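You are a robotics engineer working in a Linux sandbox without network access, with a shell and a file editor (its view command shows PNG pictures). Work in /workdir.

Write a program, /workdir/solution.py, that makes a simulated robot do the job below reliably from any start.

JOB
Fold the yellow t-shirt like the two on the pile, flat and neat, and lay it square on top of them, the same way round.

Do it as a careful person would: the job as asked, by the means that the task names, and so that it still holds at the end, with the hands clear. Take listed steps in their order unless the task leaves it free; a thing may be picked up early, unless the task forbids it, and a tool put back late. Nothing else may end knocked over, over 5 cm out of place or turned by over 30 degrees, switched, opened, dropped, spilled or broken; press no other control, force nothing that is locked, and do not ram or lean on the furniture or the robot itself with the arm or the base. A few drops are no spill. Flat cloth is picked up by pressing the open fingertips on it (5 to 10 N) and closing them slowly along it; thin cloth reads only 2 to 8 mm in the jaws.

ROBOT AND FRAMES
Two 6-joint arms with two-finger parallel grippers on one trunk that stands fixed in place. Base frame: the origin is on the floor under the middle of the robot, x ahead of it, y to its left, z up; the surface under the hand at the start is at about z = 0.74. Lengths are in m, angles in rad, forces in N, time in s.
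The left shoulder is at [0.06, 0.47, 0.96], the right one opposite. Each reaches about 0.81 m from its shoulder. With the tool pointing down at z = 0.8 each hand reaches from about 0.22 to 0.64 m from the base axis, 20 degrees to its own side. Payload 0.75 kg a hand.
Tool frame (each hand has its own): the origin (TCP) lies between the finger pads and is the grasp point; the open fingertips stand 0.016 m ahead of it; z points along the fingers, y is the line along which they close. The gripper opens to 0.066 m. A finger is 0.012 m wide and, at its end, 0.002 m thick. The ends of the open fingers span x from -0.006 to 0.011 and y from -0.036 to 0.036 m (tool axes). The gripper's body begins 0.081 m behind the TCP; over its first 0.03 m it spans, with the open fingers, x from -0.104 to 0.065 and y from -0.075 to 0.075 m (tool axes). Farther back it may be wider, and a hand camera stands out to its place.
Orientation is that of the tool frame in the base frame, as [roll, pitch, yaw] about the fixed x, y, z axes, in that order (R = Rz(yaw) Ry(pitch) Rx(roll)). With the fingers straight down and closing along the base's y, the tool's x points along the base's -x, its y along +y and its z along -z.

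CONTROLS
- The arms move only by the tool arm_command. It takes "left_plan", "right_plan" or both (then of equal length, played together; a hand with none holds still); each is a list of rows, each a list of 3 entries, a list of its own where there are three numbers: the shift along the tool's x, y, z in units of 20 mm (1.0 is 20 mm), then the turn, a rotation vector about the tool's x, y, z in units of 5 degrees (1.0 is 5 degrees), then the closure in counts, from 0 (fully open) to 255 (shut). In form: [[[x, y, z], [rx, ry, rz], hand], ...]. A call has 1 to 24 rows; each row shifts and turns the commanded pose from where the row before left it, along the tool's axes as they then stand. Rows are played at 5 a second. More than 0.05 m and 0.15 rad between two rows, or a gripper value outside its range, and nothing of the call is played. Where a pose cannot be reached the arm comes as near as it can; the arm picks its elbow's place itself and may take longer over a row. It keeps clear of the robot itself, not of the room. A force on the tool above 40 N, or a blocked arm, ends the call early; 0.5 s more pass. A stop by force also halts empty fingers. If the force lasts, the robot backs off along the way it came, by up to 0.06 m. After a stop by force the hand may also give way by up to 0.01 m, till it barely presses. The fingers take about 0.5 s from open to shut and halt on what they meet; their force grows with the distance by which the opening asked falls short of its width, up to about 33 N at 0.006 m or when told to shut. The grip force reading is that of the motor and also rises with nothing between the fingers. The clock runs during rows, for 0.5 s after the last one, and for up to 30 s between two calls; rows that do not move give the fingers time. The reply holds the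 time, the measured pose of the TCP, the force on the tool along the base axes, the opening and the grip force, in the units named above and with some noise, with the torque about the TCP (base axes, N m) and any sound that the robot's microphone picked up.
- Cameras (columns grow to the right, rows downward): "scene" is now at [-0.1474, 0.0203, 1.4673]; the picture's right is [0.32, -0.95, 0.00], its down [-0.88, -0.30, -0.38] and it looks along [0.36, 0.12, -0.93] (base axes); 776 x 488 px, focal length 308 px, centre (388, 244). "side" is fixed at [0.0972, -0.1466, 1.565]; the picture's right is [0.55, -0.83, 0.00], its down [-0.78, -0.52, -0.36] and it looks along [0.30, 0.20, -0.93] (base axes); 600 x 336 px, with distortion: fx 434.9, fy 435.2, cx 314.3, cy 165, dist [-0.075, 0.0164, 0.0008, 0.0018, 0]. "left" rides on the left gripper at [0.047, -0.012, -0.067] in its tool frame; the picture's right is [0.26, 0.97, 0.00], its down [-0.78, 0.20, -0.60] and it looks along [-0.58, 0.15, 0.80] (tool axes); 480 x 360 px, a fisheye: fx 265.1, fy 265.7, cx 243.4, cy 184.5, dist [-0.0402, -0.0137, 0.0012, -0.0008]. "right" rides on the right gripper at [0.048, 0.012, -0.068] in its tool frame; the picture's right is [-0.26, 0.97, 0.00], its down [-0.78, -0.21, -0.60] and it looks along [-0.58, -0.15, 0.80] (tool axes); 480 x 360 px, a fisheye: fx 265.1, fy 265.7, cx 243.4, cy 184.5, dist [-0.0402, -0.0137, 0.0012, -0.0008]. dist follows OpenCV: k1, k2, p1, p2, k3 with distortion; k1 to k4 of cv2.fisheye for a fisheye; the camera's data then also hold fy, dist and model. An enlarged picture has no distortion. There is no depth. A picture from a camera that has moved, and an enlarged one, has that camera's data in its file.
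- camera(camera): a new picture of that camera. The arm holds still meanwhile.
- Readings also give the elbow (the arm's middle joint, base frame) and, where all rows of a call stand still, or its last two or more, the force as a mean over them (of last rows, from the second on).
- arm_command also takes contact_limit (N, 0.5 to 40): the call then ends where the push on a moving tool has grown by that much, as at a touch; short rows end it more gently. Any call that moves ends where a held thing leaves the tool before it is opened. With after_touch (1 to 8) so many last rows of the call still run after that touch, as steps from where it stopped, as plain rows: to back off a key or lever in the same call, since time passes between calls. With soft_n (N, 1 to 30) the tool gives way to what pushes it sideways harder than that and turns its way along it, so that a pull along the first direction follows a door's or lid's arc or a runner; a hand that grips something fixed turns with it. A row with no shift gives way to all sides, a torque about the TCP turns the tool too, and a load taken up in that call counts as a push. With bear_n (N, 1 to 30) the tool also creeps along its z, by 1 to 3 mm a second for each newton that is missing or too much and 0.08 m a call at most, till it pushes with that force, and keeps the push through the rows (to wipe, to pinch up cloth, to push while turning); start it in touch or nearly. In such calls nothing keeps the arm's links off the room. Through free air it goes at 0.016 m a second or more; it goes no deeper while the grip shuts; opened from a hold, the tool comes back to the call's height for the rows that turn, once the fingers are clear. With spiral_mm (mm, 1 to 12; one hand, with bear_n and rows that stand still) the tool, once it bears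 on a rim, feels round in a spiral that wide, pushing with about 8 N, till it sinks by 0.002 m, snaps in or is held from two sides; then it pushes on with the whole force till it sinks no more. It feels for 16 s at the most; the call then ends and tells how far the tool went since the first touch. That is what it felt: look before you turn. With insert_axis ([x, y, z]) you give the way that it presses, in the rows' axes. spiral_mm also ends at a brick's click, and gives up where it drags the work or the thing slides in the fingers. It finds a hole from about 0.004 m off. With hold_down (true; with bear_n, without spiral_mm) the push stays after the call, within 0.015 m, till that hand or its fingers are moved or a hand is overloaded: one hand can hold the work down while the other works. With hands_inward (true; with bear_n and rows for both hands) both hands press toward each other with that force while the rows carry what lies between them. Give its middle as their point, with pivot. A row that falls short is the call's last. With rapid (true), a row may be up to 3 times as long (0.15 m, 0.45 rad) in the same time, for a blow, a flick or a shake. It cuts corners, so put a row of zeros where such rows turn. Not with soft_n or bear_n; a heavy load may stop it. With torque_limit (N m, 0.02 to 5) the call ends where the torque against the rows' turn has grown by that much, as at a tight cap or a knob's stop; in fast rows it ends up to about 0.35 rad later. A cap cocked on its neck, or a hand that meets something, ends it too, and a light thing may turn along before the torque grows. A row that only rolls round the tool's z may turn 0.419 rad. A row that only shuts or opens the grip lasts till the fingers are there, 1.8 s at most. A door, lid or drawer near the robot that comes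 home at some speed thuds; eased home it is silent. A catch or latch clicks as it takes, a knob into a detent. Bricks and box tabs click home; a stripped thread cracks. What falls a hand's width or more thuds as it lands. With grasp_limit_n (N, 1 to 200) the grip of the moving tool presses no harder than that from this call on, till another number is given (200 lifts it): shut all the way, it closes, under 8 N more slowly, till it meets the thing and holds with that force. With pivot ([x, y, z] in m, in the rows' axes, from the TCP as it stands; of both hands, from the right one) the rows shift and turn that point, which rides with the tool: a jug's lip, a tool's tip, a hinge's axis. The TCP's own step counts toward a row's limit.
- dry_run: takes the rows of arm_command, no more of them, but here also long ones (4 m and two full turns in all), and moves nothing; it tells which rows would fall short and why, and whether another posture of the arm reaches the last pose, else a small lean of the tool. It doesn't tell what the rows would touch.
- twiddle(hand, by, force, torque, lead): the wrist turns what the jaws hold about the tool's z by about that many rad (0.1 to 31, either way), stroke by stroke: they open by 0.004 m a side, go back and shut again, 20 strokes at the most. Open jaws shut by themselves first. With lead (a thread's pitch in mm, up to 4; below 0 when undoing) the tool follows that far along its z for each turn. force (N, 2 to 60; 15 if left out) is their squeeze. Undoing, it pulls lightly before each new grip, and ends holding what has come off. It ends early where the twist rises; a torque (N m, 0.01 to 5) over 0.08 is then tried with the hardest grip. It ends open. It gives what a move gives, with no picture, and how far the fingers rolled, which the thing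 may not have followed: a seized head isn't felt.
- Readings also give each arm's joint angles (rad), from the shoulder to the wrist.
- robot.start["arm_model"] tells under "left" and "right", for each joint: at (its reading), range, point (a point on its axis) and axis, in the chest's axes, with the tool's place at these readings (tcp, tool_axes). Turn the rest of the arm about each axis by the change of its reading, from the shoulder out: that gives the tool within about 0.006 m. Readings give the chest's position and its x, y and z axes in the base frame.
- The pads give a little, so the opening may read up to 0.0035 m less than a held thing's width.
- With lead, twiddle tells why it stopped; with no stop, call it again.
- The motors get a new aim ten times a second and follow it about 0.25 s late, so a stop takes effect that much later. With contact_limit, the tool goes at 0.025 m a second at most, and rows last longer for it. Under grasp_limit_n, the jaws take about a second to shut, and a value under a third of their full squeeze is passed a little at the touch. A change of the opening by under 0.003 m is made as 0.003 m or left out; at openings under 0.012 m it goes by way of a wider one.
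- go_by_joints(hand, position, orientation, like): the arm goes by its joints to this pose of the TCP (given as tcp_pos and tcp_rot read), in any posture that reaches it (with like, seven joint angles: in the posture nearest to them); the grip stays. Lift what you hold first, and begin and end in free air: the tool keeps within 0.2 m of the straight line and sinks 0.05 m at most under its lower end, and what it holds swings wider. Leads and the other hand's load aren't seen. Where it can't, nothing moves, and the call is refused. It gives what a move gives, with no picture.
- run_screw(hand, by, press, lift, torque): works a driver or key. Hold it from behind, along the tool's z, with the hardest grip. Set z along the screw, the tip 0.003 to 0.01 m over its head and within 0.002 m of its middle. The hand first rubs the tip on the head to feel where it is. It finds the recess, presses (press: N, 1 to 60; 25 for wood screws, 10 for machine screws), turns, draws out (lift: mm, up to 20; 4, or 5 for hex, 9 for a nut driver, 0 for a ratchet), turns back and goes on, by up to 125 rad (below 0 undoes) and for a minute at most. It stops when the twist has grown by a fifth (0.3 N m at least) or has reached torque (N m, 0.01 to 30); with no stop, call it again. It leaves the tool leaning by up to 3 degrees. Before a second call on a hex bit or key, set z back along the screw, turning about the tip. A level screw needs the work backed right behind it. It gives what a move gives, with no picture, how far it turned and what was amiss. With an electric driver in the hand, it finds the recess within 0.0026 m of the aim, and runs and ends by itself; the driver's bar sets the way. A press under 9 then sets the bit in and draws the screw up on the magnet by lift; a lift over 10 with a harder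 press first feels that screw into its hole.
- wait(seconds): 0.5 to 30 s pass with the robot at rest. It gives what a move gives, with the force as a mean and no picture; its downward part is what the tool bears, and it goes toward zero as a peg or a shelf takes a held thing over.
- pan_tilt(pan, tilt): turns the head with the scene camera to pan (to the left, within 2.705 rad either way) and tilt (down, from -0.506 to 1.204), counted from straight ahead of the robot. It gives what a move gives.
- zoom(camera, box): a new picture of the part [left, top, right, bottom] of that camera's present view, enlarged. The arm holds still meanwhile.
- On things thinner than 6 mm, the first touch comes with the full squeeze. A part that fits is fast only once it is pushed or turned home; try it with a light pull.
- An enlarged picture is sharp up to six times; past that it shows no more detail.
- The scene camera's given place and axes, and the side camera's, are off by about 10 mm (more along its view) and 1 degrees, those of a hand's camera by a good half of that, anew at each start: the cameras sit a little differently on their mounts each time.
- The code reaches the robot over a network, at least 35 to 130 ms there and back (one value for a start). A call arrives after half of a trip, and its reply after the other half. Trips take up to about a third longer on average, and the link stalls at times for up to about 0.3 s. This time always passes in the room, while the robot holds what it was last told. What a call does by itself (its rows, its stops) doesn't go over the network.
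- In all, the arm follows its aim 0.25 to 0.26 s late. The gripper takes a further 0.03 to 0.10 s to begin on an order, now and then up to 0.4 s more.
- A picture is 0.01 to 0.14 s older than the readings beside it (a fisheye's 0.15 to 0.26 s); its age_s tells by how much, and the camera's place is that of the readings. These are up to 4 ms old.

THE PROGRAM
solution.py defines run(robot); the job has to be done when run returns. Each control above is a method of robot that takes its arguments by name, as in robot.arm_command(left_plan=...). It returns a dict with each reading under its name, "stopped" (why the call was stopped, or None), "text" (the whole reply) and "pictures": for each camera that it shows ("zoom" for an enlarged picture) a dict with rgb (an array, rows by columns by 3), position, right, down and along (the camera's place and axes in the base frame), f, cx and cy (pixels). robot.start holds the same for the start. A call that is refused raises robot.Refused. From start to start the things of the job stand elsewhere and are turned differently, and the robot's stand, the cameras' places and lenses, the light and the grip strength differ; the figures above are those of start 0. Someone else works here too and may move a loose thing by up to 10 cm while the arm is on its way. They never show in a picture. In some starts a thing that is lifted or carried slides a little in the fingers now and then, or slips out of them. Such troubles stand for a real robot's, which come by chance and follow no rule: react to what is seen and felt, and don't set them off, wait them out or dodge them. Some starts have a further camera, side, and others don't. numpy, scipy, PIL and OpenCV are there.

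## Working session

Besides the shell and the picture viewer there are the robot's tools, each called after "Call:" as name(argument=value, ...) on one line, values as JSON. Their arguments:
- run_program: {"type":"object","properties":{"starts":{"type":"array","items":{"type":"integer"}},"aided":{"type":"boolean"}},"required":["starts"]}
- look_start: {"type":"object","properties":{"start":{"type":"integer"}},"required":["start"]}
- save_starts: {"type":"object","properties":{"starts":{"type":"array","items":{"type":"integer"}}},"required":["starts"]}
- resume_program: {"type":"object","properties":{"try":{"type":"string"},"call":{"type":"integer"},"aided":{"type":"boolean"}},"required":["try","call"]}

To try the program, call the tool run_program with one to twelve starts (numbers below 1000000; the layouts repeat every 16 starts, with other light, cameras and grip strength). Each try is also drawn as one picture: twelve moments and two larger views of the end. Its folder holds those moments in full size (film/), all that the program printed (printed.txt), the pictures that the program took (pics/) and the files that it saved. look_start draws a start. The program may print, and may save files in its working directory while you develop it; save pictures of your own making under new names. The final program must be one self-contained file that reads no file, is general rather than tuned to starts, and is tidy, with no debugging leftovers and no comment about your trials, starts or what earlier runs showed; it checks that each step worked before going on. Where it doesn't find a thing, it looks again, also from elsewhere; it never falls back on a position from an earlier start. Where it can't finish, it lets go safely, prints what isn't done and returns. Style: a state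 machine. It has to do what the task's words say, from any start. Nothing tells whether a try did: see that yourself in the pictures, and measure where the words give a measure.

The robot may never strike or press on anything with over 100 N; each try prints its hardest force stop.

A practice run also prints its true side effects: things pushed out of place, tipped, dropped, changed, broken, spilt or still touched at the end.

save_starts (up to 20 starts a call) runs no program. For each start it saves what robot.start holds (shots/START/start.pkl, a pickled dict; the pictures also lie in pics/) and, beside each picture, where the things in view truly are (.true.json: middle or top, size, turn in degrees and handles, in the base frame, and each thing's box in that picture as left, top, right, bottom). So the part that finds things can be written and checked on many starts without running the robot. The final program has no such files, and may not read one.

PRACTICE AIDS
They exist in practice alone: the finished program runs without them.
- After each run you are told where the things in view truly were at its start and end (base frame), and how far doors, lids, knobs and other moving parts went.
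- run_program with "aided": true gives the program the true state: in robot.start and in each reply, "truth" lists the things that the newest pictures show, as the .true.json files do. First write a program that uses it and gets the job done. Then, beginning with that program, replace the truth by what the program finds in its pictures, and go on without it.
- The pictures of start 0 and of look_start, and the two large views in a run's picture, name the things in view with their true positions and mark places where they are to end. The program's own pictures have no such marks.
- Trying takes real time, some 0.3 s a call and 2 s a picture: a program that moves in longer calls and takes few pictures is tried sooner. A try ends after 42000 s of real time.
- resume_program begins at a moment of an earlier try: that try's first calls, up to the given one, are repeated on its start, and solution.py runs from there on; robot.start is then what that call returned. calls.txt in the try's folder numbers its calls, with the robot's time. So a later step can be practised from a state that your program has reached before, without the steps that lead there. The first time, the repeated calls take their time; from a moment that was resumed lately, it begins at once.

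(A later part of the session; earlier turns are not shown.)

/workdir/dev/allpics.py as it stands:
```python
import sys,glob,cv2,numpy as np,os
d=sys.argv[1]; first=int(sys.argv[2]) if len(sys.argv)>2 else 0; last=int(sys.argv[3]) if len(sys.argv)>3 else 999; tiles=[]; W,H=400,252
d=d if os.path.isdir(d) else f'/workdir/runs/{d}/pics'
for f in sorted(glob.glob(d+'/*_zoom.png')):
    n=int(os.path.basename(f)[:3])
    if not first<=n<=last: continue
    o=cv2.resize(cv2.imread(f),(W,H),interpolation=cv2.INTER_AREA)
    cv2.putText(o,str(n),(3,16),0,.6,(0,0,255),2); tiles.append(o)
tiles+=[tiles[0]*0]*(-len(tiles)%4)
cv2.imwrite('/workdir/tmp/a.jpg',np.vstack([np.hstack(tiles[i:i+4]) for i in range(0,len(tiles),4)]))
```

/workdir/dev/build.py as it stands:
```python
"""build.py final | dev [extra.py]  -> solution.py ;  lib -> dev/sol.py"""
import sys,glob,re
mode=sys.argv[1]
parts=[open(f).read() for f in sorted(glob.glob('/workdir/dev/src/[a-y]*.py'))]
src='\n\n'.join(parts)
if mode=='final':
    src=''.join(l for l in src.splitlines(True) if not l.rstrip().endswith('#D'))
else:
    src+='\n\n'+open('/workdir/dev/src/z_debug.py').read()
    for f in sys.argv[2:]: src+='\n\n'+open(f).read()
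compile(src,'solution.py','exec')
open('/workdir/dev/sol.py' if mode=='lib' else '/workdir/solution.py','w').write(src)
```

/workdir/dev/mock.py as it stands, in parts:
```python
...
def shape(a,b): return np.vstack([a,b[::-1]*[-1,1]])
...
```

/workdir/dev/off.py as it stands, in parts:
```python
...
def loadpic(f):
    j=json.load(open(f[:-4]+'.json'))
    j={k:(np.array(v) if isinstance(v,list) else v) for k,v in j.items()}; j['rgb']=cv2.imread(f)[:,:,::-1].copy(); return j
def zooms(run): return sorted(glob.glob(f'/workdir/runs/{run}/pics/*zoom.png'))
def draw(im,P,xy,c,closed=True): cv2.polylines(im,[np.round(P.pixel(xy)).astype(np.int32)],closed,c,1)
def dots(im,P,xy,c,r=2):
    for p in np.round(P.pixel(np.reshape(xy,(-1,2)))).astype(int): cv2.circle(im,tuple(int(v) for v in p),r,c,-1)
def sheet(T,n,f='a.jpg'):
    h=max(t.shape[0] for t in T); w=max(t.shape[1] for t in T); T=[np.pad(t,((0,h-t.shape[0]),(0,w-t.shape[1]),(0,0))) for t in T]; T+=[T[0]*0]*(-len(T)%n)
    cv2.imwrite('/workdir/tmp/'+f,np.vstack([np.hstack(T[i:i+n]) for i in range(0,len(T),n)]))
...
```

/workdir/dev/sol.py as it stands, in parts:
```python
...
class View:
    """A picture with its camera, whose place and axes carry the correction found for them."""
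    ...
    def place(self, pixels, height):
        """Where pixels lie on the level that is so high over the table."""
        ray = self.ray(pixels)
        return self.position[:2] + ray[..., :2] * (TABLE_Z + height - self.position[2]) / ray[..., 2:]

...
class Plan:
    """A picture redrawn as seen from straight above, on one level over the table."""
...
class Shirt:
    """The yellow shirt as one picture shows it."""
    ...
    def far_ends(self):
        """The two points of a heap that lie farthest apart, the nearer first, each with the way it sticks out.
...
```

```bash
cd /workdir; sed -n 250,500p dev/src/f_machine.py
```

```text
    def lay_fold(self, frame, level, lookout):
        """Lays what hangs by its fold down on a level over the table, collar first, and lets go."""
        path = [(v, level + height) for v, height in STACK]
        self.hold_fold(frame, path[:STACK_TOUCH])
        keep(self.zoom_on(frame.origin, 0.16, 0.15).rgb, "over")  #D
        self.check_hold()
        slope = self.arms.height("left") - self.arms.height("right")
        try:
            self.hold_fold(frame, path[STACK_TOUCH:], 0.15, slope)
        except StepFailed:
            if min(map(self.arms.height, HANDS)) > level + 0.07:
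                raise
        keep(self.zoom_on(frame.origin, 0.15, 0.06).rgb, "laid")  #D
        self.lookout = lookout
        self.let_go({hand: side * frame.u for hand, side in sides_for(frame.v).items()}, sweep=0.045, opening=0.03)

    def push_pile(self, goal):
        """Slides the pile sideways to a goal frame with the open fingertips of the nearer hand, low on its side."""
        frame = self.pile.frame
        across, along = frame.local(goal.origin)
        side, hand = np.sign(across), nearer_hand(frame.origin)
        contact = -np.array([side, np.clip(along / abs(across), -0.3, 0.3)]) * (self.pile.size[0] / 2 + 0.004)

        def beside(frame, gap, height):
            return at(frame.world(contact - [side * gap, 0.0]), height)

        ahead = azimuth(hand, beside(frame, 0.0, 0.0))
        halfway = tool_rotation(ahead + wrap(angle_of(side * frame.u) - ahead) / 2, 0.5)
        first, last = (tool_rotation(angle_of(side * each.u), 0.5) for each in (frame, goal))
        self.pushes += 1
        self.arms.move({hand: [Waypoint(beside(frame, 0.05, 0.2), halfway, 0.06),
                               Waypoint(beside(frame, 0.05, 0.11), first), Waypoint(beside(frame, 0.05, 0.02))]})
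        pushed = Waypoint(beside(goal, 0.0, 0.007), last)
        self.arms.move({hand: [Waypoint(beside(frame, 0.04, 0.007)), pushed, pushed]}, 0.08)
        self.arms.move({hand: [Waypoint(beside(goal, 0.04, 0.025)), Waypoint(beside(goal, 0.05, 0.11)),
                               Waypoint(beside(goal, 0.05, 0.2), halfway)]})
        self.pile.frame = goal

    # ------------------------------------------------------------ states: opening the shirt

    def survey(self):
        """Finds the table, then sets the camera right by where it sees the fingertips."""
        pan, tilt = next(self.head_poses)
        self.robot.pan_tilt(pan=pan, tilt=tilt)
        self.park(opening=0.0)
        self.overview = self.robot.camera(camera="scene")["pictures"]["scene"]
        self.correction = np.zeros(6)
        wide = self.zoom_on_table()
        plan = Plan(wide, [0.5, 0.0], 0.65, 0.004, 0.0)
        pile = find_pile(wide, [0.5, 0.0], 0.65, 0.003)
        if not pile:
            raise NotFound("the pile is not in view")
        table = find_table(plan, pile.frame.origin)
        room = plan.cell * ndimage.distance_transform_edt(plan.fill(table) & (yellow_mask(plan) + blue_mask(plan) == 0))
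        sightings = []
        for x, half in ((0.52, 0.11), (0.36, 0.13), (0.45, 0.09), (0.3, 0.1)):
            sightings += self.sight_fingertips(wide, lambda xy: plan.read(room, xy), x, half)
            solution = solve_camera(sightings)
            if solution:
                self.correction, offsets = solution
                self.arms.shift_readings(offsets)
                corners = wide.pixel([at(corner, 0.0) for corner in table])
                self.table = View(wide.picture, self.correction).place(corners, 0.0)
                return self.lookout
        raise NotFound("the fingertips were not seen clearly")

    def assess(self):
        """Sees whether the shirt lies open and face up, with its hem and collar free."""
        self.lookout = self.assess
        self.see_pile(self.look())
        hem = self.shirt.match(HEM_PATTERN)
        log(f"   hem {hem.score:.2f} area {self.shirt.area:.3f} print", self.shirt.shows_print, "frame", hem.frame.origin, hem.frame.v)  #D
        self.frame = hem.frame if hem.score > 0.7 and self.shirt.area > 0.048 else None
        if self.frame:
            collar = self.shirt.collar(hem.frame)
            log(f"   collar {collar.score:.4f} at", hem.frame.local(collar.frame.origin), collar.frame.v)  #D
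            self.collar, self.open_sides = collar.frame, SIDES
            if self.held_pleat and hem.frame.local(collar.frame.origin)[1] > DEEP_PLEAT:
                self.held_pleat = False
                return self.hang_by_hem
            if collar.score > 0.005 and self.shirt.shows_print and self.shirt.area > 0.06:
                return self.hang_by_crease
        return self.choose_opening

    def choose_opening(self):
        """Chooses where to take a shirt that does not lie open; where both lie free, by hem and sleeves in turn."""
        self.openings += 1
        if not has_room(self.table, self.pile, self.shift):
            raise GiveUp("the hands reach too little of the table to fold the shirt beside the pile")
        if self.openings > MOST_OPENINGS:
            raise GiveUp("the shirt could not be spread flat, so it is not folded")
        self.ends = self.shirt.sleeve_ends(self.frame)
        self.tried_hem = bool(self.frame) and not (self.ends and self.tried_hem)
        if self.tried_hem:
            return self.hang_by_hem
        if not self.ends and self.was_drawn_out:
            self.ends = self.shirt.neighbouring_corners(next(self.choices))
        elif not self.ends:
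            self.ends = self.shirt.limb_ends()
        self.was_drawn_out = False
        return self.hang_by_ends if self.ends else self.open_heap

    def open_heap(self):
        """Takes the shirt by its two far ends; of the nearer one, which is seen better, it takes less."""
        grips = [end_grip(end, out, depth) for (end, out), depth in zip(self.shirt.far_ends(), (0.01, 0.015))]
        self.pinch(self.for_both(grips))
        return self.spread

    def hang_by_ends(self):
        """Takes the shirt by the ends of its sleeves, or by two other corners that lie free."""
        self.pinch(self.for_both([edge_grip(end, self.shirt.way_out(end), 0.022) for end in self.ends]))
        return self.spread

    def spread(self):
        """Draws the hands apart in the air; where the shirt is taut too soon, slack lets it fall open."""
        self.spot = opening_spot(self.table, self.pile, SLEEVE_SPAN)
        log("   spot", self.spot.origin, self.spot.v)  #D
        self.span = np.clip(self.arms.span(), 0.24, SLEEVE_SPAN)
        self.lift(0.13)
        for _ in range(3):
            self.carry([(-0.25, 0.3), (-0.25, 0.34)])
            while self.span < SLEEVE_SPAN and self.arms.span() > self.span - 0.02:
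                self.span = min(self.span + (0.03 if self.arms.span() > self.span - 0.01 else 0.015), SLEEVE_SPAN)
                self.carry([(-0.25, 0.34)])
            keep(self.zoom_on(self.spot.world([0, -0.25]), 0.25, 0.25).rgb, "hang"); log("   span", self.arms.span(), self.span)  #D
            self.check_hold()
            if self.arms.span() > SLEEVE_SPAN - 0.025:
                return self.lay_open
            self.span = 0.24
            self.carry([(-0.25, 0.4), (-0.2, 0.33), (-0.25, 0.4)])
        return self.recover

    def lay_open(self):
        """Lays the hanging shirt on its back, its collar away from the robot."""
        self.carry(LAY_OPEN)
        self.let_go({"left": self.spot.u, "right": -self.spot.u})
        self.was_drawn_out = True
        return self.assess

    def hang_by_hem(self):
        """Hangs the shirt from the corners of its hem, so that its top unfolds, and lays it down again."""
        frame, grips = self.frame, []
        for side in SIDES:
            place = frame.world([side * HEM_GRIP, self.shirt.end_edge(frame, 1, side * HEM_GRIP) - 0.03])
            grips.append(crease_grip(place, frame.v, -side * frame.u, 0.9))
        self.pinch(self.for_both(grips))
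        self.spot, self.span = hem_spot(self.table, self.pile), self.arms.span() + 0.004
        log("   spot", self.spot.origin, self.spot.v, self.span)  #D
        self.lift(0.1)
        self.carry([(0.2, 0.3), (0.12, 0.42)])
        keep(self.zoom_on(self.spot.world([0, 0.15]), 0.25, 0.25).rgb, "hang")  #D
        self.check_hold()
        self.carry([(-0.02, 0.41), (-0.02, 0.38), (0.035, 0.33), (LENGTH - 0.05, 0.04), (LENGTH - 0.02, 0.015)])
        self.let_go({hand: self.spot.v for hand in HANDS})
        return self.assess

    # ------------------------------------------------------------ states: folding the sides under

    def crease_grips(self, slack, side, collar_hand, hem_hand):
        grips = {}
        for hand, frame, end, station in ((collar_hand, self.collar, -1, 0.06),
                                          (hem_hand, self.frame, 1, LENGTH - 0.04)):
            u = side * np.clip(self.shirt.side_edge(frame, side, station, station)[0] - 0.014, 0.055, CREASE)
            place = frame.world([u, self.shirt.end_edge(frame, end, u) - end * 0.023])
            grips[hand] = crease_grip(place, -side * frame.u, -end * frame.v, slack)
        return grips

    def edge_grips(self, side, collar_hand, hem_hand):
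        frame, grips = self.frame, {}
        for hand, end in ((collar_hand, -1), (hem_hand, 1)):
            v = self.shirt.end_edge(frame, end, side * 0.04) - end * 0.035
            place = frame.world([side * (self.shirt.side_edge(frame, side, v, v)[0] - 0.025), v])
            grips[hand] = loose_grip(place, frame.v, -side * frame.u)
        return grips

    def take_lengthwise(self, sides, grips_for, spot_for, worst_spot=np.inf):
        """Pinches both ends of the side that suits the hands best; tells whether there was a way to do so."""
        options = []
        for side, hands in itertools.product(sides, (HANDS, HANDS[::-1])):
            grips = grips_for(side, *hands)
            postures = choose_postures(grips, self.pile)
            if postures and (grips["left"].meet - grips["right"].meet)[1] > -0.1:
                spot, cost = spot_for(self.table, self.pile, side, *hands)
                log("   option", side, hands[0], f"{cost_of(postures.values()):.2f} {cost:.2f}", spot.origin, spot.v)  #D
                if spot.v @ self.frame.v > 0 and cost < worst_spot:
                    options.append((cost_of(postures.values()) + 10 * cost, side, grips, spot))
        if options:
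            _, self.side, grips, self.spot = min(options, key=lambda option: option[0])
            self.pinch(grips)
            turn = Rotation.from_rotvec(UP * wrap(angle_of(self.spot.v) - angle_of(self.frame.v)))
            self.rots = {hand: turn * self.arms.aim[hand].rot for hand in grips}
            self.lookout = self.assess
        return bool(options)

    def hang_by_crease(self):
        """Takes the shirt at both ends of the line along which one side is to be folded under."""
        spot_for = functools.partial(strip_spot, pile_shift=self.shift)
        for slack in (CREASE_SLACK, 1.0, 1.5):
            if self.take_lengthwise(self.open_sides, functools.partial(self.crease_grips, slack), spot_for):
                return self.stretch_crease
        return self.choose_opening if self.open_sides == SIDES else self.assess

    def stretch_crease(self):
        """Draws the crease out just over the table, then lets the shirt hang from it and draws it taut."""
        self.lift(0.08)
        for span in np.linspace(max(self.arms.span(), CREASE_SPAN - 0.054), CREASE_SPAN, 4):
            self.span = span
            self.along_crease([(0.04, 0.08)])
            if self.arms.span() < span - 0.02 and self.openings < MOST_OPENINGS:
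                return self.drop_crease
        self.along_crease([(0.04, 0.2), TUCK[0]])
        while self.arms.span() > self.span - 0.014 and self.span < LENGTH - 0.02:
            self.span += 0.014
            self.along_crease(TUCK[:1])
        log("   span", self.arms.span(), "asked", self.span)  #D
        return self.tuck_sides

    def drop_crease(self):
        """Lets go of a crease that is taut too soon: a hand holds a hidden pleat, so the shirt is to be spread anew."""
        self.span, self.openings, self.held_pleat = self.arms.span() - 0.01, self.openings + 1, True
        self.along_crease([(0.01, 0.05), (-0.02, 0.02)])
        self.let_go_crease()
        if self.open_sides != SIDES:
            return self.assess
        self.look()
        self.ends = self.shirt.widest_points(self.spot)
        return self.hang_by_ends

    def tuck_sides(self):
        """Lays the far side down, the body over it, and the held side under the body."""
        extra = TUCK_EXTRA if self.open_sides == SIDES else RETUCK_EXTRA
        self.along_crease([(u, height + extra) for u, height in TUCK[1:TUCK_TURN]]
                          + [(u + extra, height) for u, height in TUCK[TUCK_TURN:]], 0.18)
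        self.lookout, self.tucks = self.check_strip, self.tucks + 1
        self.may_retuck = self.tucks < MOST_TUCKS
        self.let_go_crease()
        return self.check_strip

    def check_strip(self):
        """Measures the strip; a crooked one is tucked anew."""
        self.see_pile(self.look(0.008))
        box = Box(self.shirt.outline, self.spot.v)
        self.frame = Frame(box.frame.world([0.0, box.frame.local(box.outline)[:, 1].min()]), box.frame.v)
        (self.width, length), self.print_area = box.size, self.shirt.print_area
        edges = np.array([self.shirt.side_edge(self.frame, side, 0.06, LENGTH - 0.04) for side in SIDES])
        log("   strip", box.size, self.frame.origin, self.frame.v, "ends", *[f"{self.shirt.end_edge(self.frame, e, 0.0):.3f}" for e in (-1, 1)])  #D
        for edge in edges: log("   edge", (1000 * edge[::3]).round())  #D
        collar = self.shirt.collar(self.frame); log("   strip collar", collar.score, self.frame.local(collar.frame.origin), "print", self.frame.local(self.shirt.print_centre))  #D
        if length < LENGTH - 0.05 or self.width > 2 * HALF_WIDTH - 0.05 or not self.shirt.shows_print:
            return self.assess
```

```bash
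cd /workdir; cat dev/src/e_plan.py; python3 dev/allpics.py 093_start346; cp tmp/a.jpg tmp/b346.jpg
```

```text
# ---------------------------------------------------------------- planning

# The hands' way as (v, height) when they lay the shirt open: its body goes down away from the robot,
# then they draw back, which turns the collar out from under it.
LAY_OPEN = [(-0.3, 0.31), (-0.23, 0.25), (0.05, 0.125), (0.03, 0.085), (-0.035, 0.02)]
# Their way as (u, height) when they hold a crease: out to the other crease, and back over what is laid.
TUCK = [(0.06, 0.33), (0.055, 0.295), (-0.094, 0.157), (-0.064, 0.117), (0.01, 0.05), (0.038, 0.032), (0.055, 0.02)]
TUCK_TURN = 4                                   # the first waypoint after the other crease has formed
TUCK_EXTRA = np.array([0.01, -0.002])           # how much more cloth lies between the creases at the collar and the hem
RETUCK_EXTRA = np.array([0.004, -0.006])        # the same where the shirt has been unfolded from a strip
# Their way as (u, height) when they hold a strip's edge and lay its other side open.
UNFOLD = [(-0.2, 0.34), (-0.22, 0.3), (0.04, 0.045)]
# Their way as (v, height) over the pile's middle when they hold the strip by its fold.
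STACK = [(-0.117, 0.223), (-0.117, 0.188), (-0.115, 0.163), (-0.091, 0.14), (0.035, 0.05), (0.06, 0.028)]
STACK_TOUCH = 2                                 # the first waypoint at which the shirt touches the pile
RIDGE = 0.065                                   # the v of the ridge that these grips leave
# One hand's way as (v, height) over the pile's middle when it draws the folded shirt onto it.
DRAW = [(-0.14, 0.1), (-0.06, 0.13), (-0.01, 0.125), (0.05, 0.065), (0.072, 0.03)]
BESIDE_PILE = 0.255                             # how far from the pile's middle the folded shirt lies before that
CREASE_SPAN, CREASE_MIDDLE = 0.325, 0.208       # distance and middle (v) of the two grips on a crease
CREASE_SLACK, FOLD_SLACK = 0.5, 0.3
PILE_ROOM = 0.04                                # that a grip needs beside the pile

# The fingers come down width apart along across, with their middle lead beyond the point meet on
# which they shut. The hand may turn by slack from that; roll lowers the finger on the across side.
# Where they then hold less than least, they try again one step farther into the cloth.
Grip = namedtuple("Grip", "meet across width lead slack roll step least pitch", defaults=(ANY_CLOTH, 0.3))
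Posture = namedtuple("Posture", "cost place rot")


def edge_grip(edge, out, depth):
    """One finger stays on the cloth while the other sweeps the edge up against it."""
    width = depth + 0.018
    return Grip(edge - out * depth, out, width, width / 2, 0.9, 0.1, -0.005 * out)


def end_grip(end, out, depth):
    """The fingers come down on both sides of something that sticks out, leaning away from the folds behind it."""
    return Grip(end - out * depth, left_of(out), 0.03 + depth, 0.006, 0.9, 0.0, -0.007 * out, pitch=0.55)


def crease_grip(middle, across, inward, slack):
    """Both fingers come down on the cloth and gather a ridge of its front and back."""
    return Grip(middle, across, 0.042, 0.006, slack, 0.0, 0.002 * inward, TWO_LAYERS)


def loose_grip(middle, along, inward):
    """Both fingers come down on the cloth and gather it, whichever way suits the hand."""
    return Grip(middle, along, 0.042, 0.0, 1.3, 0.0, 0.003 * inward, TWO_LAYERS)


def fold_grip(middle, along, inward, slack):
    """Both fingers come down on the strip and gather a ridge across it, with the side that is tucked under."""
    return Grip(middle, along, 0.058, 0.006, slack, 0.0, 0.004 * inward, FOUR_LAYERS)


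def packet_grip(fold, out):
    """One finger comes down on the folded shirt and the other beside its fold."""
    return Grip(fold - 0.028 * out, out, 0.056, 0.004, 0.1, 0.0, -0.003 * out, TWO_LAYERS, 0.35)


def postures_for(hand, grip, pile):
    """The postures in which a hand can make a grip, best first."""
    turn, flip, pitch = (a.ravel() for a in np.meshgrid(
        np.linspace(-grip.slack, grip.slack, 9), [-1, 1], np.arange(0.1, STEEPEST_PITCH + 0.01, 0.1)))
    across = angle_of(grip.across) + turn
    yaw = across + flip * np.pi / 2
    rot = Rotation.from_euler("ZYX", np.column_stack([yaw, np.pi - pitch, -flip * grip.roll]))
    place = grip.meet + grip.lead * heading(across).T
    tip = np.column_stack([place, np.full(len(place), TABLE_Z + grip.width / 2 * np.sin(grip.roll))])
    margin = np.minimum(reach_margin(hand, tip, rot), reach_margin(hand, at(grip.meet, 0.0), rot))
    fingers = [[0, side * grip.width / 2, z] for side in SIDES for z in (0, -0.02)]
    hull = tip[:, None] + np.vstack([HAND_HULL, fingers]) @ rot.as_matrix().transpose(0, 2, 1)
    in_pile = np.minimum(depth_in(pile.corners(0.018), hull), TABLE_Z + PILE_HEIGHT + 0.012 - hull[..., 2])
    away = np.abs(wrap(yaw - azimuth(hand, grip.meet)))
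    cost = (turn / grip.slack) ** 2 + 2 * (pitch - grip.pitch) ** 2 + 0.3 * away + 40 * np.maximum(0.02 - margin, 0)
    cost += 150 * np.maximum(in_pile.max(1), 0)
    clear = (in_pile.max(1) < 0.004) & (depth_in(pile.corners(), grip.meet) < -PILE_ROOM) & (depth_in_deck(hull) < 0)
    clear &= hull[:, :len(HAND_HULL), 2].min(1) > TABLE_Z + 0.008
    usable = np.flatnonzero((margin > 0.002) & clear & (away < 1.6))
    return [Posture(cost[i], place[i], rot[int(i)]) for i in usable[np.argsort(cost[usable])]]


def cost_of(postures):
    return sum(posture.cost for posture in postures)


def choose_postures(grips, pile):
    """The best postures for a grip by each hand that keep the arms apart; none where there are none."""
    options = [postures_for(hand, grip, pile) for hand, grip in grips.items()]
    for room, choice in itertools.product((0.064, 0.055), sorted(itertools.product(*options), key=cost_of)):
        poses = {hand: (at(posture.place, 0.0), posture.rot) for hand, posture in zip(grips, choice)}
        if len(poses) == 1 or hands_gap(*poses.values()) > 0.012 and forearms_gap(poses) > room:
            return dict(zip(grips, choice))
    return {}


def sliding_shift(choices, outline, table, pile):
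    """How to slide a shirt so that the hands can make one of these choices of grips; None where that does not help."""
    options = []
    for way, turn, grips in itertools.product((0.05, 0.08, 0.11, 0.15), np.radians(np.arange(0, 360, 30)), choices):
        shift = way * heading(turn)
        astray = max(-depth_in(table, outline + shift).min(), depth_in(pile.corners(0.02), outline + shift).max(), 0)
        tried = [[postures_for(hand, grip._replace(meet=grip.meet + share * shift), pile)[:1]
                  for hand, grip in grips.items()] for share in (0.6, 1.0)]
        if astray < 0.06 and all(tried[0] + tried[1]):
            options.append((cost_of(best for best, in tried[0]) + 5 * way + 40 * astray, shift, grips))
    for _, shift, grips in sorted(options, key=lambda option: option[0])[:12]:
        if choose_postures({hand: grip._replace(meet=grip.meet + shift) for hand, grip in grips.items()}, pile):
            return shift
    return None


def sides_for(along):
    """For each hand, the side of a frame with this direction that lies toward it."""
    return dict(zip(HANDS, SIDES if along[0] > 0 else SIDES[::-1]))


class Spots:
    """Ways in which a frame could lie on the table, to be rated together."""

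    def __init__(self, table, pile, origins, turns):
        self.table, self.pile, self.origin = table, pile, np.atleast_2d(origins)
        self.v = heading(np.atleast_1d(turns)).T
        self.sides = sides_for(self.v.mean(0))
        self.pile_shift = np.zeros(2)
        self.cost = 0.06 * np.abs(wrap(np.atleast_1d(turns), np.pi))

    @classmethod
    def everywhere(cls, table, pile, direction):
        turns = direction + np.radians(np.arange(-50, 51, 5))
        x, y, turn = (a.ravel() for a in np.meshgrid(np.arange(0.2, 0.75, 0.01), np.arange(-0.3, 0.4, 0.01), turns))
        return cls(table, pile, np.column_stack([x, y]), turn)

    def world(self, u, v):
        return self.origin + u * self.v[:, ::-1] * [-1, 1] + v * self.v

    def want(self, margin, enough, weight=1.0):
        """A margin costs a little under enough, and much under zero."""
        self.cost += weight * (np.maximum(enough - margin, 0) + 10 * np.maximum(-margin, 0))

    def on_table(self, u, v, inside=0.0, weight=1.0):
        self.want(depth_in(self.table, self.world(u, v)) - inside, 0.02, weight)

    def off_pile(self, points):
        corners = self.pile.corners(0.015)
        corners = cv2.convexHull(np.float32(np.vstack([corners, corners + self.pile_shift])))[:, 0]
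        self.want(-np.max([depth_in(corners, self.world(u, v)) for u, v in points], 0), 0.02, 2.0)

    def before_deck(self, u, v, room):
        self.want(self.world(u, v)[:, 0] - DECK_X - room, 0.02)

    def in_reach(self, hands, points, weight=1.0):
        """One of the hands is to reach all the points, each given as (u, v, height)."""
        margins = [[best_margin(hand, self.world(u, v), height) for u, v, height in points] for hand in hands]
        self.want(np.min(margins, 1).max(0) - 0.005, 0.04, weight)

    def pinch_margin(self, hand, u, v, turns, slack):
        """The reach to spare for a pinch in which the fingers point within slack of one of these turns from v."""
        way = self.world(u, v) - SHOULDER[hand][:2]
        margins = []
        for turn, pitch in itertools.product(turns, (0.5, STEEPEST_PITCH)):
            yaw = angle_of(self.v.T) + turn
            yaw += np.clip(wrap(angle_of(way.T) - yaw), -slack, slack)
            wrist = way + WRIST[2] * np.sin(pitch) * heading(yaw).T
            height = TABLE_Z - WRIST[2] * np.cos(pitch) - SHOULDER[hand][2]
            margins.append(wrist_range(height) - np.linalg.norm(wrist, axis=1))
        return np.max(margins, 0) - 0.005

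    def best(self):
        index = self.cost.argmin()
        return Frame(self.origin[index], self.v[index])


def laying_margin(frame):
    """The reach that the hands have to spare when they lay the shirt on a pile with this frame."""
    return min(best_margin(hand, frame.world([side * 0.06, v]), PILE_HEIGHT + height) - 0.004
               for hand, side in sides_for(frame.v).items() for v, height in STACK)


def both_reach(pile):
    return laying_margin(pile.frame) > -0.03


def fetching_shift(table, pile):
    """The shortest slide, about along its cross axis, that brings the pile well within the reach of both hands.

    It is zero where the pile stands within their reach, and where no slide leaves room to fold the shirt beside it.
    """
    if laying_margin(pile.frame) > 0.004:
        return np.zeros(2)
    slides = sorted(itertools.product(np.arange(-0.3, 0.3, 0.005), (0.0, -0.25, 0.25)),
                    key=lambda slide: abs(slide[0]) + 0.1 * abs(slide[1]))
    for enough, (way, slant) in itertools.product((0.03, 0.01, 0.0, -0.01, -0.02), slides):
        shift = way * heading(angle_of(pile.frame.u) + slant)
        on_table = depth_in(table, pile.corners() + shift).min() > -0.02
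        if on_table and laying_margin(Frame(pile.frame.origin + shift, pile.frame.v)) > enough:
            return shift if has_room(table, pile, shift) else np.zeros(2)
    return np.zeros(2)


def strip_spot(table, pile, side, collar_hand, hem_hand, pile_shift):
    """Where the shirt is to lie with its sides tucked under, its collar away from the robot."""
    spots = Spots.everywhere(table, pile, np.pi)
    spots.pile_shift = pile_shift
    for edge in SIDES:
        spots.on_table(edge * (CREASE + 0.02), 0.0, 0.005)
        spots.on_table(edge * CREASE, LENGTH, -0.01)
        spots.off_pile([(edge * (CREASE + 0.04), v) for v in np.linspace(0.0, LENGTH, 8)])
        spots.before_deck(edge * CREASE, LENGTH, 0.065)
    spots.off_pile([(u, LENGTH) for u in (-0.05, 0.0, 0.05)] + [(side * 0.06, LENGTH + 0.02)])
    for hand, end in ((collar_hand, -1), (hem_hand, 1)):
        v = CREASE_MIDDLE + end * (CREASE_SPAN / 2 + 0.015)
        spots.in_reach([hand], [(side * u, v, height) for u, height in TUCK])
    for hand, edge in spots.sides.items():
        spots.want(spots.pinch_margin(hand, edge * 0.06, HALF_LENGTH, [-edge * np.pi / 2], FOLD_SLACK), 0.03)
        spots.off_pile([(edge * (CREASE + 0.06), HALF_LENGTH)])
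    return spots.best(), spots.cost.min()


def has_room(table, pile, pile_shift):
    """Whether the hands reach enough of the table beside the pile and its way to fold the shirt there."""
    return any(strip_spot(table, pile, side, *hands, pile_shift)[1] < 0.5
               for side in SIDES for hands in (HANDS, HANDS[::-1]))


def packet_spot(table, pile, strip):
    """Where both hands are to lay the folded shirt for one to take it to the pile, turned about as the strip is."""
    spots = Spots.everywhere(table, pile, np.pi)
    spots.cost += 0.1 * np.abs(wrap(angle_of(spots.v.T) - angle_of(strip.v)))
    for hand, side in spots.sides.items():
        for v in (-0.11, 0.11):
            spots.on_table(side * 0.09, v)
        spots.off_pile([(side * u, v) for u in (0.04, 0.15) for v in (-0.1, 0.0, 0.12)])
        spots.before_deck(side * 0.09, 0.1, 0.06)
        spots.in_reach([hand], [(side * 0.06, v, height) for v, height in STACK])
    return spots.best()


def way_round(pile, packet):
    """Frames from that of the folded shirt, round the pile, to where its fold faces the pile's collar."""
    way, shares = packet.origin - pile.frame.origin, np.linspace(0, 1, 9)
    bearings = angle_of(way) + shares * wrap(angle_of(-pile.frame.v) - angle_of(way))
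    turns = angle_of(packet.v) + shares * wrap(angle_of(pile.frame.v) - angle_of(packet.v))
    distances = np.interp(shares, (0, 1), (np.linalg.norm(way), BESIDE_PILE))
    return [Frame(pile.frame.origin + distance * heading(bearing), heading(turn))
            for distance, bearing, turn in zip(distances, bearings, turns)]


def unfolding_spot(table, pile, side, collar_hand, hem_hand):
    """Where a strip is to lie when it is laid down from one edge, so that its other side lies open."""
    spots = Spots.everywhere(table, pile, np.pi)
    for u, v in ((CREASE, 0.0), (CREASE, LENGTH - 0.02), (-HALF_WIDTH, 0.04), (-HALF_WIDTH, LENGTH - 0.02)):
        spots.on_table(side * u, v)
    spots.off_pile([(-side * SLEEVE_END[0], SLEEVE_END[1])]
                   + [(side * u, v) for u in (CREASE + 0.03, -HALF_WIDTH) for v in np.linspace(0.0, LENGTH, 8)])
    spots.before_deck(-side * CREASE, LENGTH, 0.115)
    for hand, end in ((collar_hand, -1), (hem_hand, 1)):
        v = CREASE_MIDDLE + end * CREASE_SPAN / 2
        spots.in_reach([hand], [(side * u, v, height) for u, height in UNFOLD], 0.5)
        spots.want(spots.pinch_margin(hand, -side * CREASE, v, [np.pi], CREASE_SLACK) - 0.01, 0.05, 0.7)
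    return spots.best(), spots.cost.min()


def hem_spot(table, pile):
    """Where the shirt is to lie, its collar away from the robot, when it is laid down from its hem."""
    spots = Spots.everywhere(table, pile, np.pi)
    for hand, side in spots.sides.items():
        spots.on_table(side * SHOULDER_END[0], SHOULDER_END[1], 0.01)
        spots.on_table(side * HALF_WIDTH, LENGTH, 0.015)
        spots.off_pile([(side * SLEEVE_END[0], SLEEVE_END[1])]
                       + [(side * u, v) for u in (0.05, HALF_WIDTH) for v in np.linspace(0.05, LENGTH, 7)])
        spots.before_deck(side * CREASE, 0.0, 0.06)
        spots.before_deck(side * HALF_WIDTH, LENGTH, 0.07)
        spots.in_reach([hand], [(side * HEM_GRIP, 0.0, 0.39), (side * HEM_GRIP, LENGTH - 0.025, 0.015)])
    return spots.best()


def opening_spot(table, pile, span):
    """Where two hands, span apart, are to end when they lay the shirt away from the robot.

    From there they are to reach one of its creases, the hand on the pile's side at the hem.
    """
    spots = Spots.everywhere(table, pile, 0.0)
    pile_side = np.sign(pile.frame.origin[1])
    spots.cost += np.abs(spots.origin - [0.53, -0.1 * pile_side]) @ [0.3, 0.1]
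    for hand, side in spots.sides.items():
        spots.on_table(side * span / 2, 0.0, -0.015)
        spots.on_table(side * HALF_WIDTH, -0.24, 0.0, 0.3)
        spots.off_pile([(side * (span / 2 + 0.035), v) for v in (-0.05, 0.0)]
                       + [(side * u, v) for u in (0.05, HALF_WIDTH) for v in np.linspace(-0.26, 0.03, 6)])
        spots.before_deck(side * HALF_WIDTH, -0.29, 0.02)
        spots.in_reach([hand], [(side * span / 2, 0.0, 0.02), (side * span / 2, -0.31, 0.3)])
    margins = [[spots.pinch_margin(hand, crease * CREASE, -0.17 if side == pile_side else 0.07, [0.0], CREASE_SLACK)
                for hand, side in spots.sides.items()] for crease in SIDES]
    spots.want(np.min(margins, 1).max(0) - 0.01, 0.05, 0.7)
    return spots.best()
```

View /workdir/tmp/b346.jpg

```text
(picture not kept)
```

```bash
cd /workdir; cat dev/src/d_shirt.py; tail -32 runs/093_start349/calls.txt | cut -c1-260; ls runs/093_start349 runs/093_start349/film
```

```text
# ---------------------------------------------------------------- the shirt

# Its pattern, in a Frame whose origin lies between the collar's tips.
HALF_WIDTH, LENGTH, ARMPIT = 0.145, 0.385, 0.16
COLLAR_TIP = 0.047
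SHOULDER_END = np.array([0.115, 0.04])
SLEEVE_END = np.array([0.2, 0.13])
UPPER_HALF = np.array([[0.0, 0.004], [COLLAR_TIP, -0.002], [0.06, 0.011], [0.14, 0.048], [0.22, 0.097], [0.182, 0.166]])
SLEEVE_AXIS = 0.5
CREASE, HALF_LENGTH = 0.078, 0.19               # the u of the long creases, and the v of the cross fold
HEM_GRIP = 0.12
PRINT_OFFSET = -0.006                           # the u of the print's middle
SIDES = (1, -1)

Match = namedtuple("Match", "frame score")


def pattern_of(halves):
    """Points along the outline with their outward normals, from each side's lines of corners.

    The lines are given as for the side with positive u, and run from the collar toward the hem.
    """
    points, normals = [], []
    for side, lines in halves.items():
        for line in lines:
            for start, end in zip(line, line[1:]):
                way = np.subtract(end, start)
                count = max(round(np.linalg.norm(way) / 0.008), 1)
                points += [(start + way * (i + 0.5) / count) * [side, 1] for i in range(count)]
                normals += [-left_of(unit(way)) * [side, 1]] * count
    return np.array(points), np.array(normals)


HEM_PATTERN = pattern_of({side: [[(HALF_WIDTH, LENGTH - 0.12), (HALF_WIDTH, LENGTH), (0.0, LENGTH)]] for side in SIDES})
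UPPER_PATTERN = pattern_of({side: [UPPER_HALF] for side in SIDES})


def find_print(plan, outline):
    """The blue of the print on the shirt's chest: blue patches that lie within the yellow outline's hull."""
    hull = plan.fill(cv2.convexHull(outline.astype(np.float32))[:, 0])
    inner = cv2.erode(hull.astype(np.uint8), disc(0.006 / plan.cell))
    labels, count = ndimage.label(blue_mask(plan))
    shares = ndimage.mean(inner, labels, np.arange(1, count + 1)) if count else []
    return np.isin(labels, np.flatnonzero(np.asarray(shares) > 0.5) + 1).astype(np.uint8)


def from_line(values):
    """How far evenly spaced values lie from the straight line that most of them follow."""
    slope, offset = siegelslopes(values)
    return values - offset - slope * np.arange(len(values))


class Shirt:
    """The yellow shirt as one picture shows it."""

    def __init__(self, plan):
        self.plan = plan
        yellow = yellow_mask(plan)
        outline = plan.world(largest_contour(yellow))
        if area_of(outline) < 0.005:
            raise NotFound("the yellow shirt is not in view")
        motif = find_print(plan, outline)
        self.print_area = motif.sum() * plan.cell ** 2
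        self.shows_print = self.print_area > 1e-4
        self.print_centre = plan.xy[motif > 0].mean(0) if self.shows_print else np.zeros(2)
        near = cv2.dilate(motif, disc(0.02 / plan.cell))
        outline = plan.world(largest_contour(
            yellow | near & cv2.morphologyEx(yellow | motif, cv2.MORPH_CLOSE, disc(0.02 / plan.cell))))
        self.area = area_of(outline)
        self.mask = plan.fill(outline)
        self.outline = resampled(outline)
        self.centre = plan.xy[self.mask].mean(0)
        self.distance = plan.cell * (ndimage.distance_transform_edt(~self.mask)
                                     - ndimage.distance_transform_edt(self.mask))

    def _fit(self, pattern, poses, slack):
        """For each pose of a pattern, the share of its points that lie on an edge facing their way."""
        v = np.stack([np.cos(poses[:, 2]), np.sin(poses[:, 2])], -1)[:, None]
        u = v[..., ::-1] * [-1, 1]
        points = poses[:, None, :2] + pattern[0][:, :1] * u + pattern[0][:, 1:] * v
        normals = pattern[1][:, :1] * u + pattern[1][:, 1:] * v
        outer, inner = (self.plan.read(self.distance, points + normals * step) for step in (0.003, -0.003))
        misfit = np.hypot((outer + inner) / 2, 2 * np.minimum(outer - inner - 0.003, 0))
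        return np.exp(-(misfit / slack) ** 2).mean(1)

    def match(self, pattern):
        """The frame in which a pattern fits the outline best."""
        middle = pattern[0].mean(0)
        pattern = (pattern[0] - middle, pattern[1])
        normals = outward_normals(self.outline, 8)[::2]
        poses = []
        for point, normal in zip(pattern[0][::3], pattern[1][::3]):
            angles = np.arctan2(normals[:, 1], normals[:, 0]) - angle_of(normal[::-1])
            v = heading(angles).T
            poses.append(np.column_stack([self.outline[::2] - point[0] * v[:, ::-1] * [-1, 1] - point[1] * v, angles]))
        poses = np.vstack(poses)
        steps = np.stack(np.meshgrid(*[np.arange(-2, 3)] * 3), -1).reshape(-1, 3)
        matches = []
        for pose in poses[np.argsort(-self._fit(pattern, poses, 0.012))[:12]]:
            for size in (0.004, 0.002, 0.0007):
                tried = pose + steps * [size, size, 8 * size]
                shares = self._fit(pattern, tried, 0.008)
                pose = tried[shares.argmax()]
            frame = Frame(pose[:2], heading(pose[2]))
            matches.append(Match(Frame(frame.world(-middle), frame.v), shares.max()))
        return max(matches, key=lambda match: match.score)

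    def collar(self, axis):
        """The frame between the collar's two tips, near the top of another frame's axis, and how far they stand out."""
        points = axis.local(self.outline)
        bulge = ((self.outline - (np.roll(self.outline, 6, 0) + np.roll(self.outline, -6, 0)) / 2)
                 * outward_normals(self.outline, 6)).sum(1)
        aside, down = np.abs(points[:, 0]), points[:, 1]
        near = np.flatnonzero((down < down[aside < 0.07].min() + 0.03) & (aside < 0.1))
        first, second = (a.ravel() for a in np.meshgrid(near, near))
        apart, middle = points[second] - points[first], (points[first] + points[second]) / 2
        fits = (np.abs(apart - [2 * COLLAR_TIP, 0.0]) < [0.017, 0.022]).all(1) & (np.abs(middle[:, 0]) < 0.04)
        scores = fits * np.sqrt(np.maximum(bulge[first], 0) * np.maximum(bulge[second], 0))
        return Match(Frame(axis.world(middle[scores.argmax()]), axis.v), scores.max())

    def side_edge(self, frame, side, low, high):
        """How far out the outline lies on one side, at stations along the shirt."""
        u, v = frame.local(self.outline).T
        return np.array([np.max(side * u[np.abs(v - station) < 0.005], initial=-1.0)
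                         for station in np.arange(low, high + 1e-6, 0.01)])

    def end_edge(self, frame, end, u):
        """Where the outline crosses the line u, at the collar's end (-1) or the hem's (1)."""
        across, v = frame.local(self.outline).T
        return end * np.max(end * v[np.abs(across - u) < 0.003], initial=-1.0)

    def far_ends(self):
        """The two points of a heap that lie farthest apart, the nearer first, each with the way it sticks out.

        On the side away from the camera the outline is that of raised cloth, which truly lies nearer.
        """
        camera = self.plan.view.position
        slant = (self.outline - camera[:2]) / (camera[2] - TABLE_Z)
        facing = (outward_normals(self.outline, 8) * slant).sum(1) / np.linalg.norm(slant, axis=1)
        points = self.outline - slant * (0.028 * np.maximum(facing, 0) ** 3)[:, None]
        gaps = np.linalg.norm(points[:, None] - points, axis=-1)
        ends = sorted(np.unravel_index(gaps.argmax(), gaps.shape), key=lambda i: points[i, 0])
        return [(points[i], self.way_out(self.outline[i])) for i in ends]

    def way_out(self, end):
        """The way in which the cloth sticks out at a point of its outline."""
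        cloth = self.plan.xy[self.mask]
        return unit(end - cloth[np.linalg.norm(cloth - end, axis=1) < 0.04].mean(0))

    def sleeve_end(self, frame, side):
        """The middle of what lies farthest out along one sleeve."""
        points = frame.local(self.outline)
        extent = points @ [side * np.cos(SLEEVE_AXIS), np.sin(SLEEVE_AXIS)] - (points[:, 1] > ARMPIT + 0.05)
        return self.tip_by(extent - 3 * np.maximum(HALF_WIDTH + 0.01 - side * points[:, 0], 0))

    def tip_by(self, extent):
        """The middle of the piece of the outline whose points have the greatest extent."""
        near = np.linalg.norm(self.outline - self.outline[extent.argmax()], axis=1) < 0.07
        return self.outline[near & (extent > extent.max() - 0.008)].mean(0)

    def widest_points(self, frame):
        """Where the shirt reaches out farthest to each side."""
        return [self.tip_by(side * frame.local(self.outline)[:, 0]) for side in SIDES]

    def sleeve_ends(self, hem):
        """The ends of both sleeves, found by the hem's frame or else by the pattern of the shirt's top; or none."""
        if hem:
            ends = self.widest_points(hem)
            return ends if np.abs(hem.local(ends)[:, 0]).min() > HALF_WIDTH + 0.021 else []
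        frame, score = self.match(UPPER_PATTERN)
        log(f"   upper {score:.2f}")  #D
        return [self.sleeve_end(frame, side) for side in SIDES] if score > 0.6 and self.area > 0.05 else []

    def limb_ends(self):
        """The ends of two narrow parts that stick far out of a heap; or none."""
        extent = self.plan.read(self.plan.cell * ndimage.distance_transform_edt(self.distance > -0.048), self.outline)
        other = extent * (np.linalg.norm(self.outline - self.tip_by(extent), axis=1) > 0.2)
        return [self.tip_by(extent), self.tip_by(other)] if other.max() > 0.09 and self.area > 0.04 else []

    def neighbouring_corners(self, choose):
        """Of a shirt laid down from a diagonal: the corner that hung lowest, and one end chosen by its distance."""
        ends = [end for end, _ in self.far_ends()]
        right, left = sorted(ends, key=lambda end: end[1])
        aside = (self.outline - right) @ left_of(unit(left - right))
        corner = self.tip_by(aside)
        return [corner, choose(ends, key=lambda end: np.linalg.norm(end - corner))] if aside.max() > 0.07 else []

    def has_moved(self, plan):
        """Whether a newer picture, with the hands in it, shows yellow cloth where there was none."""
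        lit = plan.rgb[..., 1] > 0.45 * np.median(self.plan.rgb[self.mask, 1])
        seen = plan.xy[(yellow_mask(plan) > 0) & lit]
        return (self.plan.read(self.distance, seen) > 0.008).sum() * plan.cell ** 2 > 0.0006
44 52.4 s arm_command
45 53.3 s arm_command
46 57.9 s arm_command
47 59.9 s arm_command
48 64.1 s arm_command
49 64.1 s zoom
50 64.2 s zoom
51 64.3 s zoom
52 67.9 s arm_command
53 67.9 s zoom
54 69.1 s arm_command
55 69.8 s arm_command
56 72.2 s arm_command
57 74.5 s arm_command
58 75.3 s arm_command
59 76.4 s arm_command
60 77.2 s arm_command
61 80.0 s arm_command
62 81.8 s arm_command
63 81.8 s zoom
64 81.9 s zoom
65 84.7 s arm_command
66 87.5 s arm_command
67 89.3 s arm_command
68 93.3 s arm_command
69 94.0 s arm_command
70 99.4 s arm_command
71 103.4 s arm_command
72 106.0 s arm_command
73 106.1 s zoom
74 106.1 s zoom
75 107.2 s arm_command
runs/093_start349:
calls.txt
film
film.png
last.jpg
pics
printed.txt
solution.py

runs/093_start349/film:
00_0s.png
01_11s.png
02_17s.png
03_31s.png
04_42s.png
05_52s.png
06_58s.png
07_69s.png
08_80s.png
09_93s.png
10_99s.png
11_107s.png
```

```bash
cd /workdir; cat dev/off.py; ls dev/*.py | tr '\n' ' '; ls shots | wc -l; ls -d runs/*_start* | wc -l; for d in runs/08[4-9]_* runs/09*; do echo -n "$(basename $d):$(ls $d/pics 2>/dev/null | wc -l) "; done
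```

```text
import sys,os; sys.path.insert(0,'/workdir/dev'); os.chdir('/workdir/tmp')
from sol import *
import pickle,json,glob,re
def loadpic(f):
    j=json.load(open(f[:-4]+'.json'))
    j={k:(np.array(v) if isinstance(v,list) else v) for k,v in j.items()}; j['rgb']=cv2.imread(f)[:,:,::-1].copy(); return j
def zooms(run): return sorted(glob.glob(f'/workdir/runs/{run}/pics/*zoom.png'))
def draw(im,P,xy,c,closed=True): cv2.polylines(im,[np.round(P.pixel(xy)).astype(np.int32)],closed,c,1)
def dots(im,P,xy,c,r=2):
    for p in np.round(P.pixel(np.reshape(xy,(-1,2)))).astype(int): cv2.circle(im,tuple(int(v) for v in p),r,c,-1)
def sheet(T,n,f='a.jpg'):
    h=max(t.shape[0] for t in T); w=max(t.shape[1] for t in T); T=[np.pad(t,((0,h-t.shape[0]),(0,w-t.shape[1]),(0,0))) for t in T]; T+=[T[0]*0]*(-len(T)%n)
    cv2.imwrite('/workdir/tmp/'+f,np.vstack([np.hstack(T[i:i+n]) for i in range(0,len(T),n)]))
def ck(run,n):
    m=object.__new__(Folder); m.robot=None; restore(m,f'/workdir/runs/{run}/ck{n:03d}.pkl'); return m
def cks(run): return [int(f[-7:-4]) for f in sorted(glob.glob(f'/workdir/runs/{run}/ck*.pkl'))]
dev/allpics.py dev/both.py dev/build.py dev/cmp.py dev/colpr.py dev/combos.py dev/costs.py dev/creases.py dev/e1.py dev/e2.py dev/e3.py dev/e4.py dev/e5.py dev/e6.py dev/e7.py dev/e8.py dev/ed.py dev/ends.py dev/farends.py dev/farends2.py dev/farends3.py dev/feet.py dev/film.py dev/firsts.py dev/folds.py dev/halves.py dev/hangs.py dev/hv.py dev/isl.py dev/l10.py dev/l10b.py dev/l10c.py dev/l10d.py dev/l10e.py dev/lastpics.py dev/lay10.py dev/layf.py dev/layouts.py dev/lib0.py dev/meas.py dev/mock.py dev/moved.py dev/moved2.py dev/nb.py dev/off.py dev/opens.py dev/pick.py dev/pleats.py dev/r319.py dev/reach_heap.py dev/rehang.py dev/rows.py dev/shape.py dev/shape2.py dev/shifts.py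 dev/skew.py dev/sol.py dev/solution_093.py dev/spans.py dev/spots.py dev/spotstat.py dev/stack.py dev/stretch.py dev/tables.py dev/touch.py dev/truew.py dev/twist.py dev/v183.py dev/vs.py dev/wid2.py dev/widths.py dev/wrist.py dev/x336.py dev/x_cal.py dev/x_e.py dev/x_par.py dev/x_pr.py dev/x_run.py dev/x_slide.py dev/x_spots.py dev/x_var.py 56
388
084_start302:68 084_start303:62 084_start304:98 084_start305:122 084_start306:62 084_start307:62 084_start308:62 084_start309:72 084_start310:62 084_start311:72 084_start312:62 084_start313:62 085_start305:24 086_start304:24 087_start303:20 088_start314:22 088_start315:58 088_start316:58 088_start317:48 088_start318:54 088_start319:80 088_start320:54 088_start321:74 088_start322:48 088_start323:48 088_start324:48 088_start325:58 089_start10:78 089_start26:116 089_start279:78 089_start306:68 089_start316:86 089_start317:68 089_start319:68 089_start320:74 089_start42:84 089_start58:98 089_start74:110 089_start90:100 090_start326:48 090_start327:58 090_start328:48 090_start329:70 090_start330:68 090_start331:58 090_start332:58 090_start333:48 090_start334:54 090_start335:48 090_start336:124 090_start337:74 091_start330:36 092_start330:34 093_start338:48 093_start339:50 093_start340:48 093_start341:58 093_start342:48 093_start343:58 093_start344:48 093_start345:54 093_start346:96 093_start347:58 093_start348:58 093_start349:48 
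```

```bash
cd /workdir/dev; python3 build.py lib x_par.py; cat farends3.py; cat > fe4.py <<'EOF'
from off import *
T=[]
for d in sorted(glob.glob('/workdir/runs/08[4-9]_*')+glob.glob('/workdir/runs/09[03]_*')):
    run=d.split('/')[-1]; st=int(run.split('start')[1]); Z=zooms(run)
    heaps=[]
    for f in Z[3:14]:
        v=View(loadpic(f))
        if v.focal<900: continue
        c=v.place(np.array(v.rgb.shape[1::-1])/2,0.)
        try: S=Shirt(Plan(v,c,.17,.00125,.004))
        except NotFound: continue
        dark=(S.plan.rgb.max(-1)<60).mean()
        if .02<S.area<.036 and np.linalg.norm(S.centre-c)<.03 and not S.shows_print: heaps.append((f,S,dark))
    if not heaps: continue
    if st%16 not in (10,) and not (run[:3]=='093'): continue
    for f,S,dark in heaps[:2]:
        im=S.plan.rgb.copy(); draw(im,S.plan,S.outline,(255,255,255))
        dots(im,S.plan,[e for e,_ in S.far_ends()],(255,0,0),4)
        im=im[:,:,::-1].copy(); cv2.putText(im,f'{st} L{st%16} {f[-12:-9]}',(3,16),0,.6,(0,0,255),2); T.append(im)
sheet(T,7)
EOF
python3 fe4.py
```

```text
from off import *
D=pickle.load(open('farends.pkl','rb'))
def ends(o,cam,p):
    slant=(o-cam[:2])/(cam[2]-TABLE_Z); facing=(outward_normals(o,8)*slant).sum(1)/np.linalg.norm(slant,axis=1)
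    f=lambda p:o-slant*(.028*np.maximum(facing,0)**p)[:,None]; P=f(p); G=np.linalg.norm(P[:,None]-P,axis=-1)
    i=sorted(np.unravel_index(G.argmax(),G.shape),key=lambda i:P[i,0]); return f(1.5)[i]
out={}
for lay,run,o,cam,e,c in D: out.setdefault(lay,[]).append(1000*np.linalg.norm(ends(o,cam,3)-ends(o,cam,1.5),axis=1))
for l,v in sorted(out.items()): print(l,np.round(v).astype(int).tolist())
```

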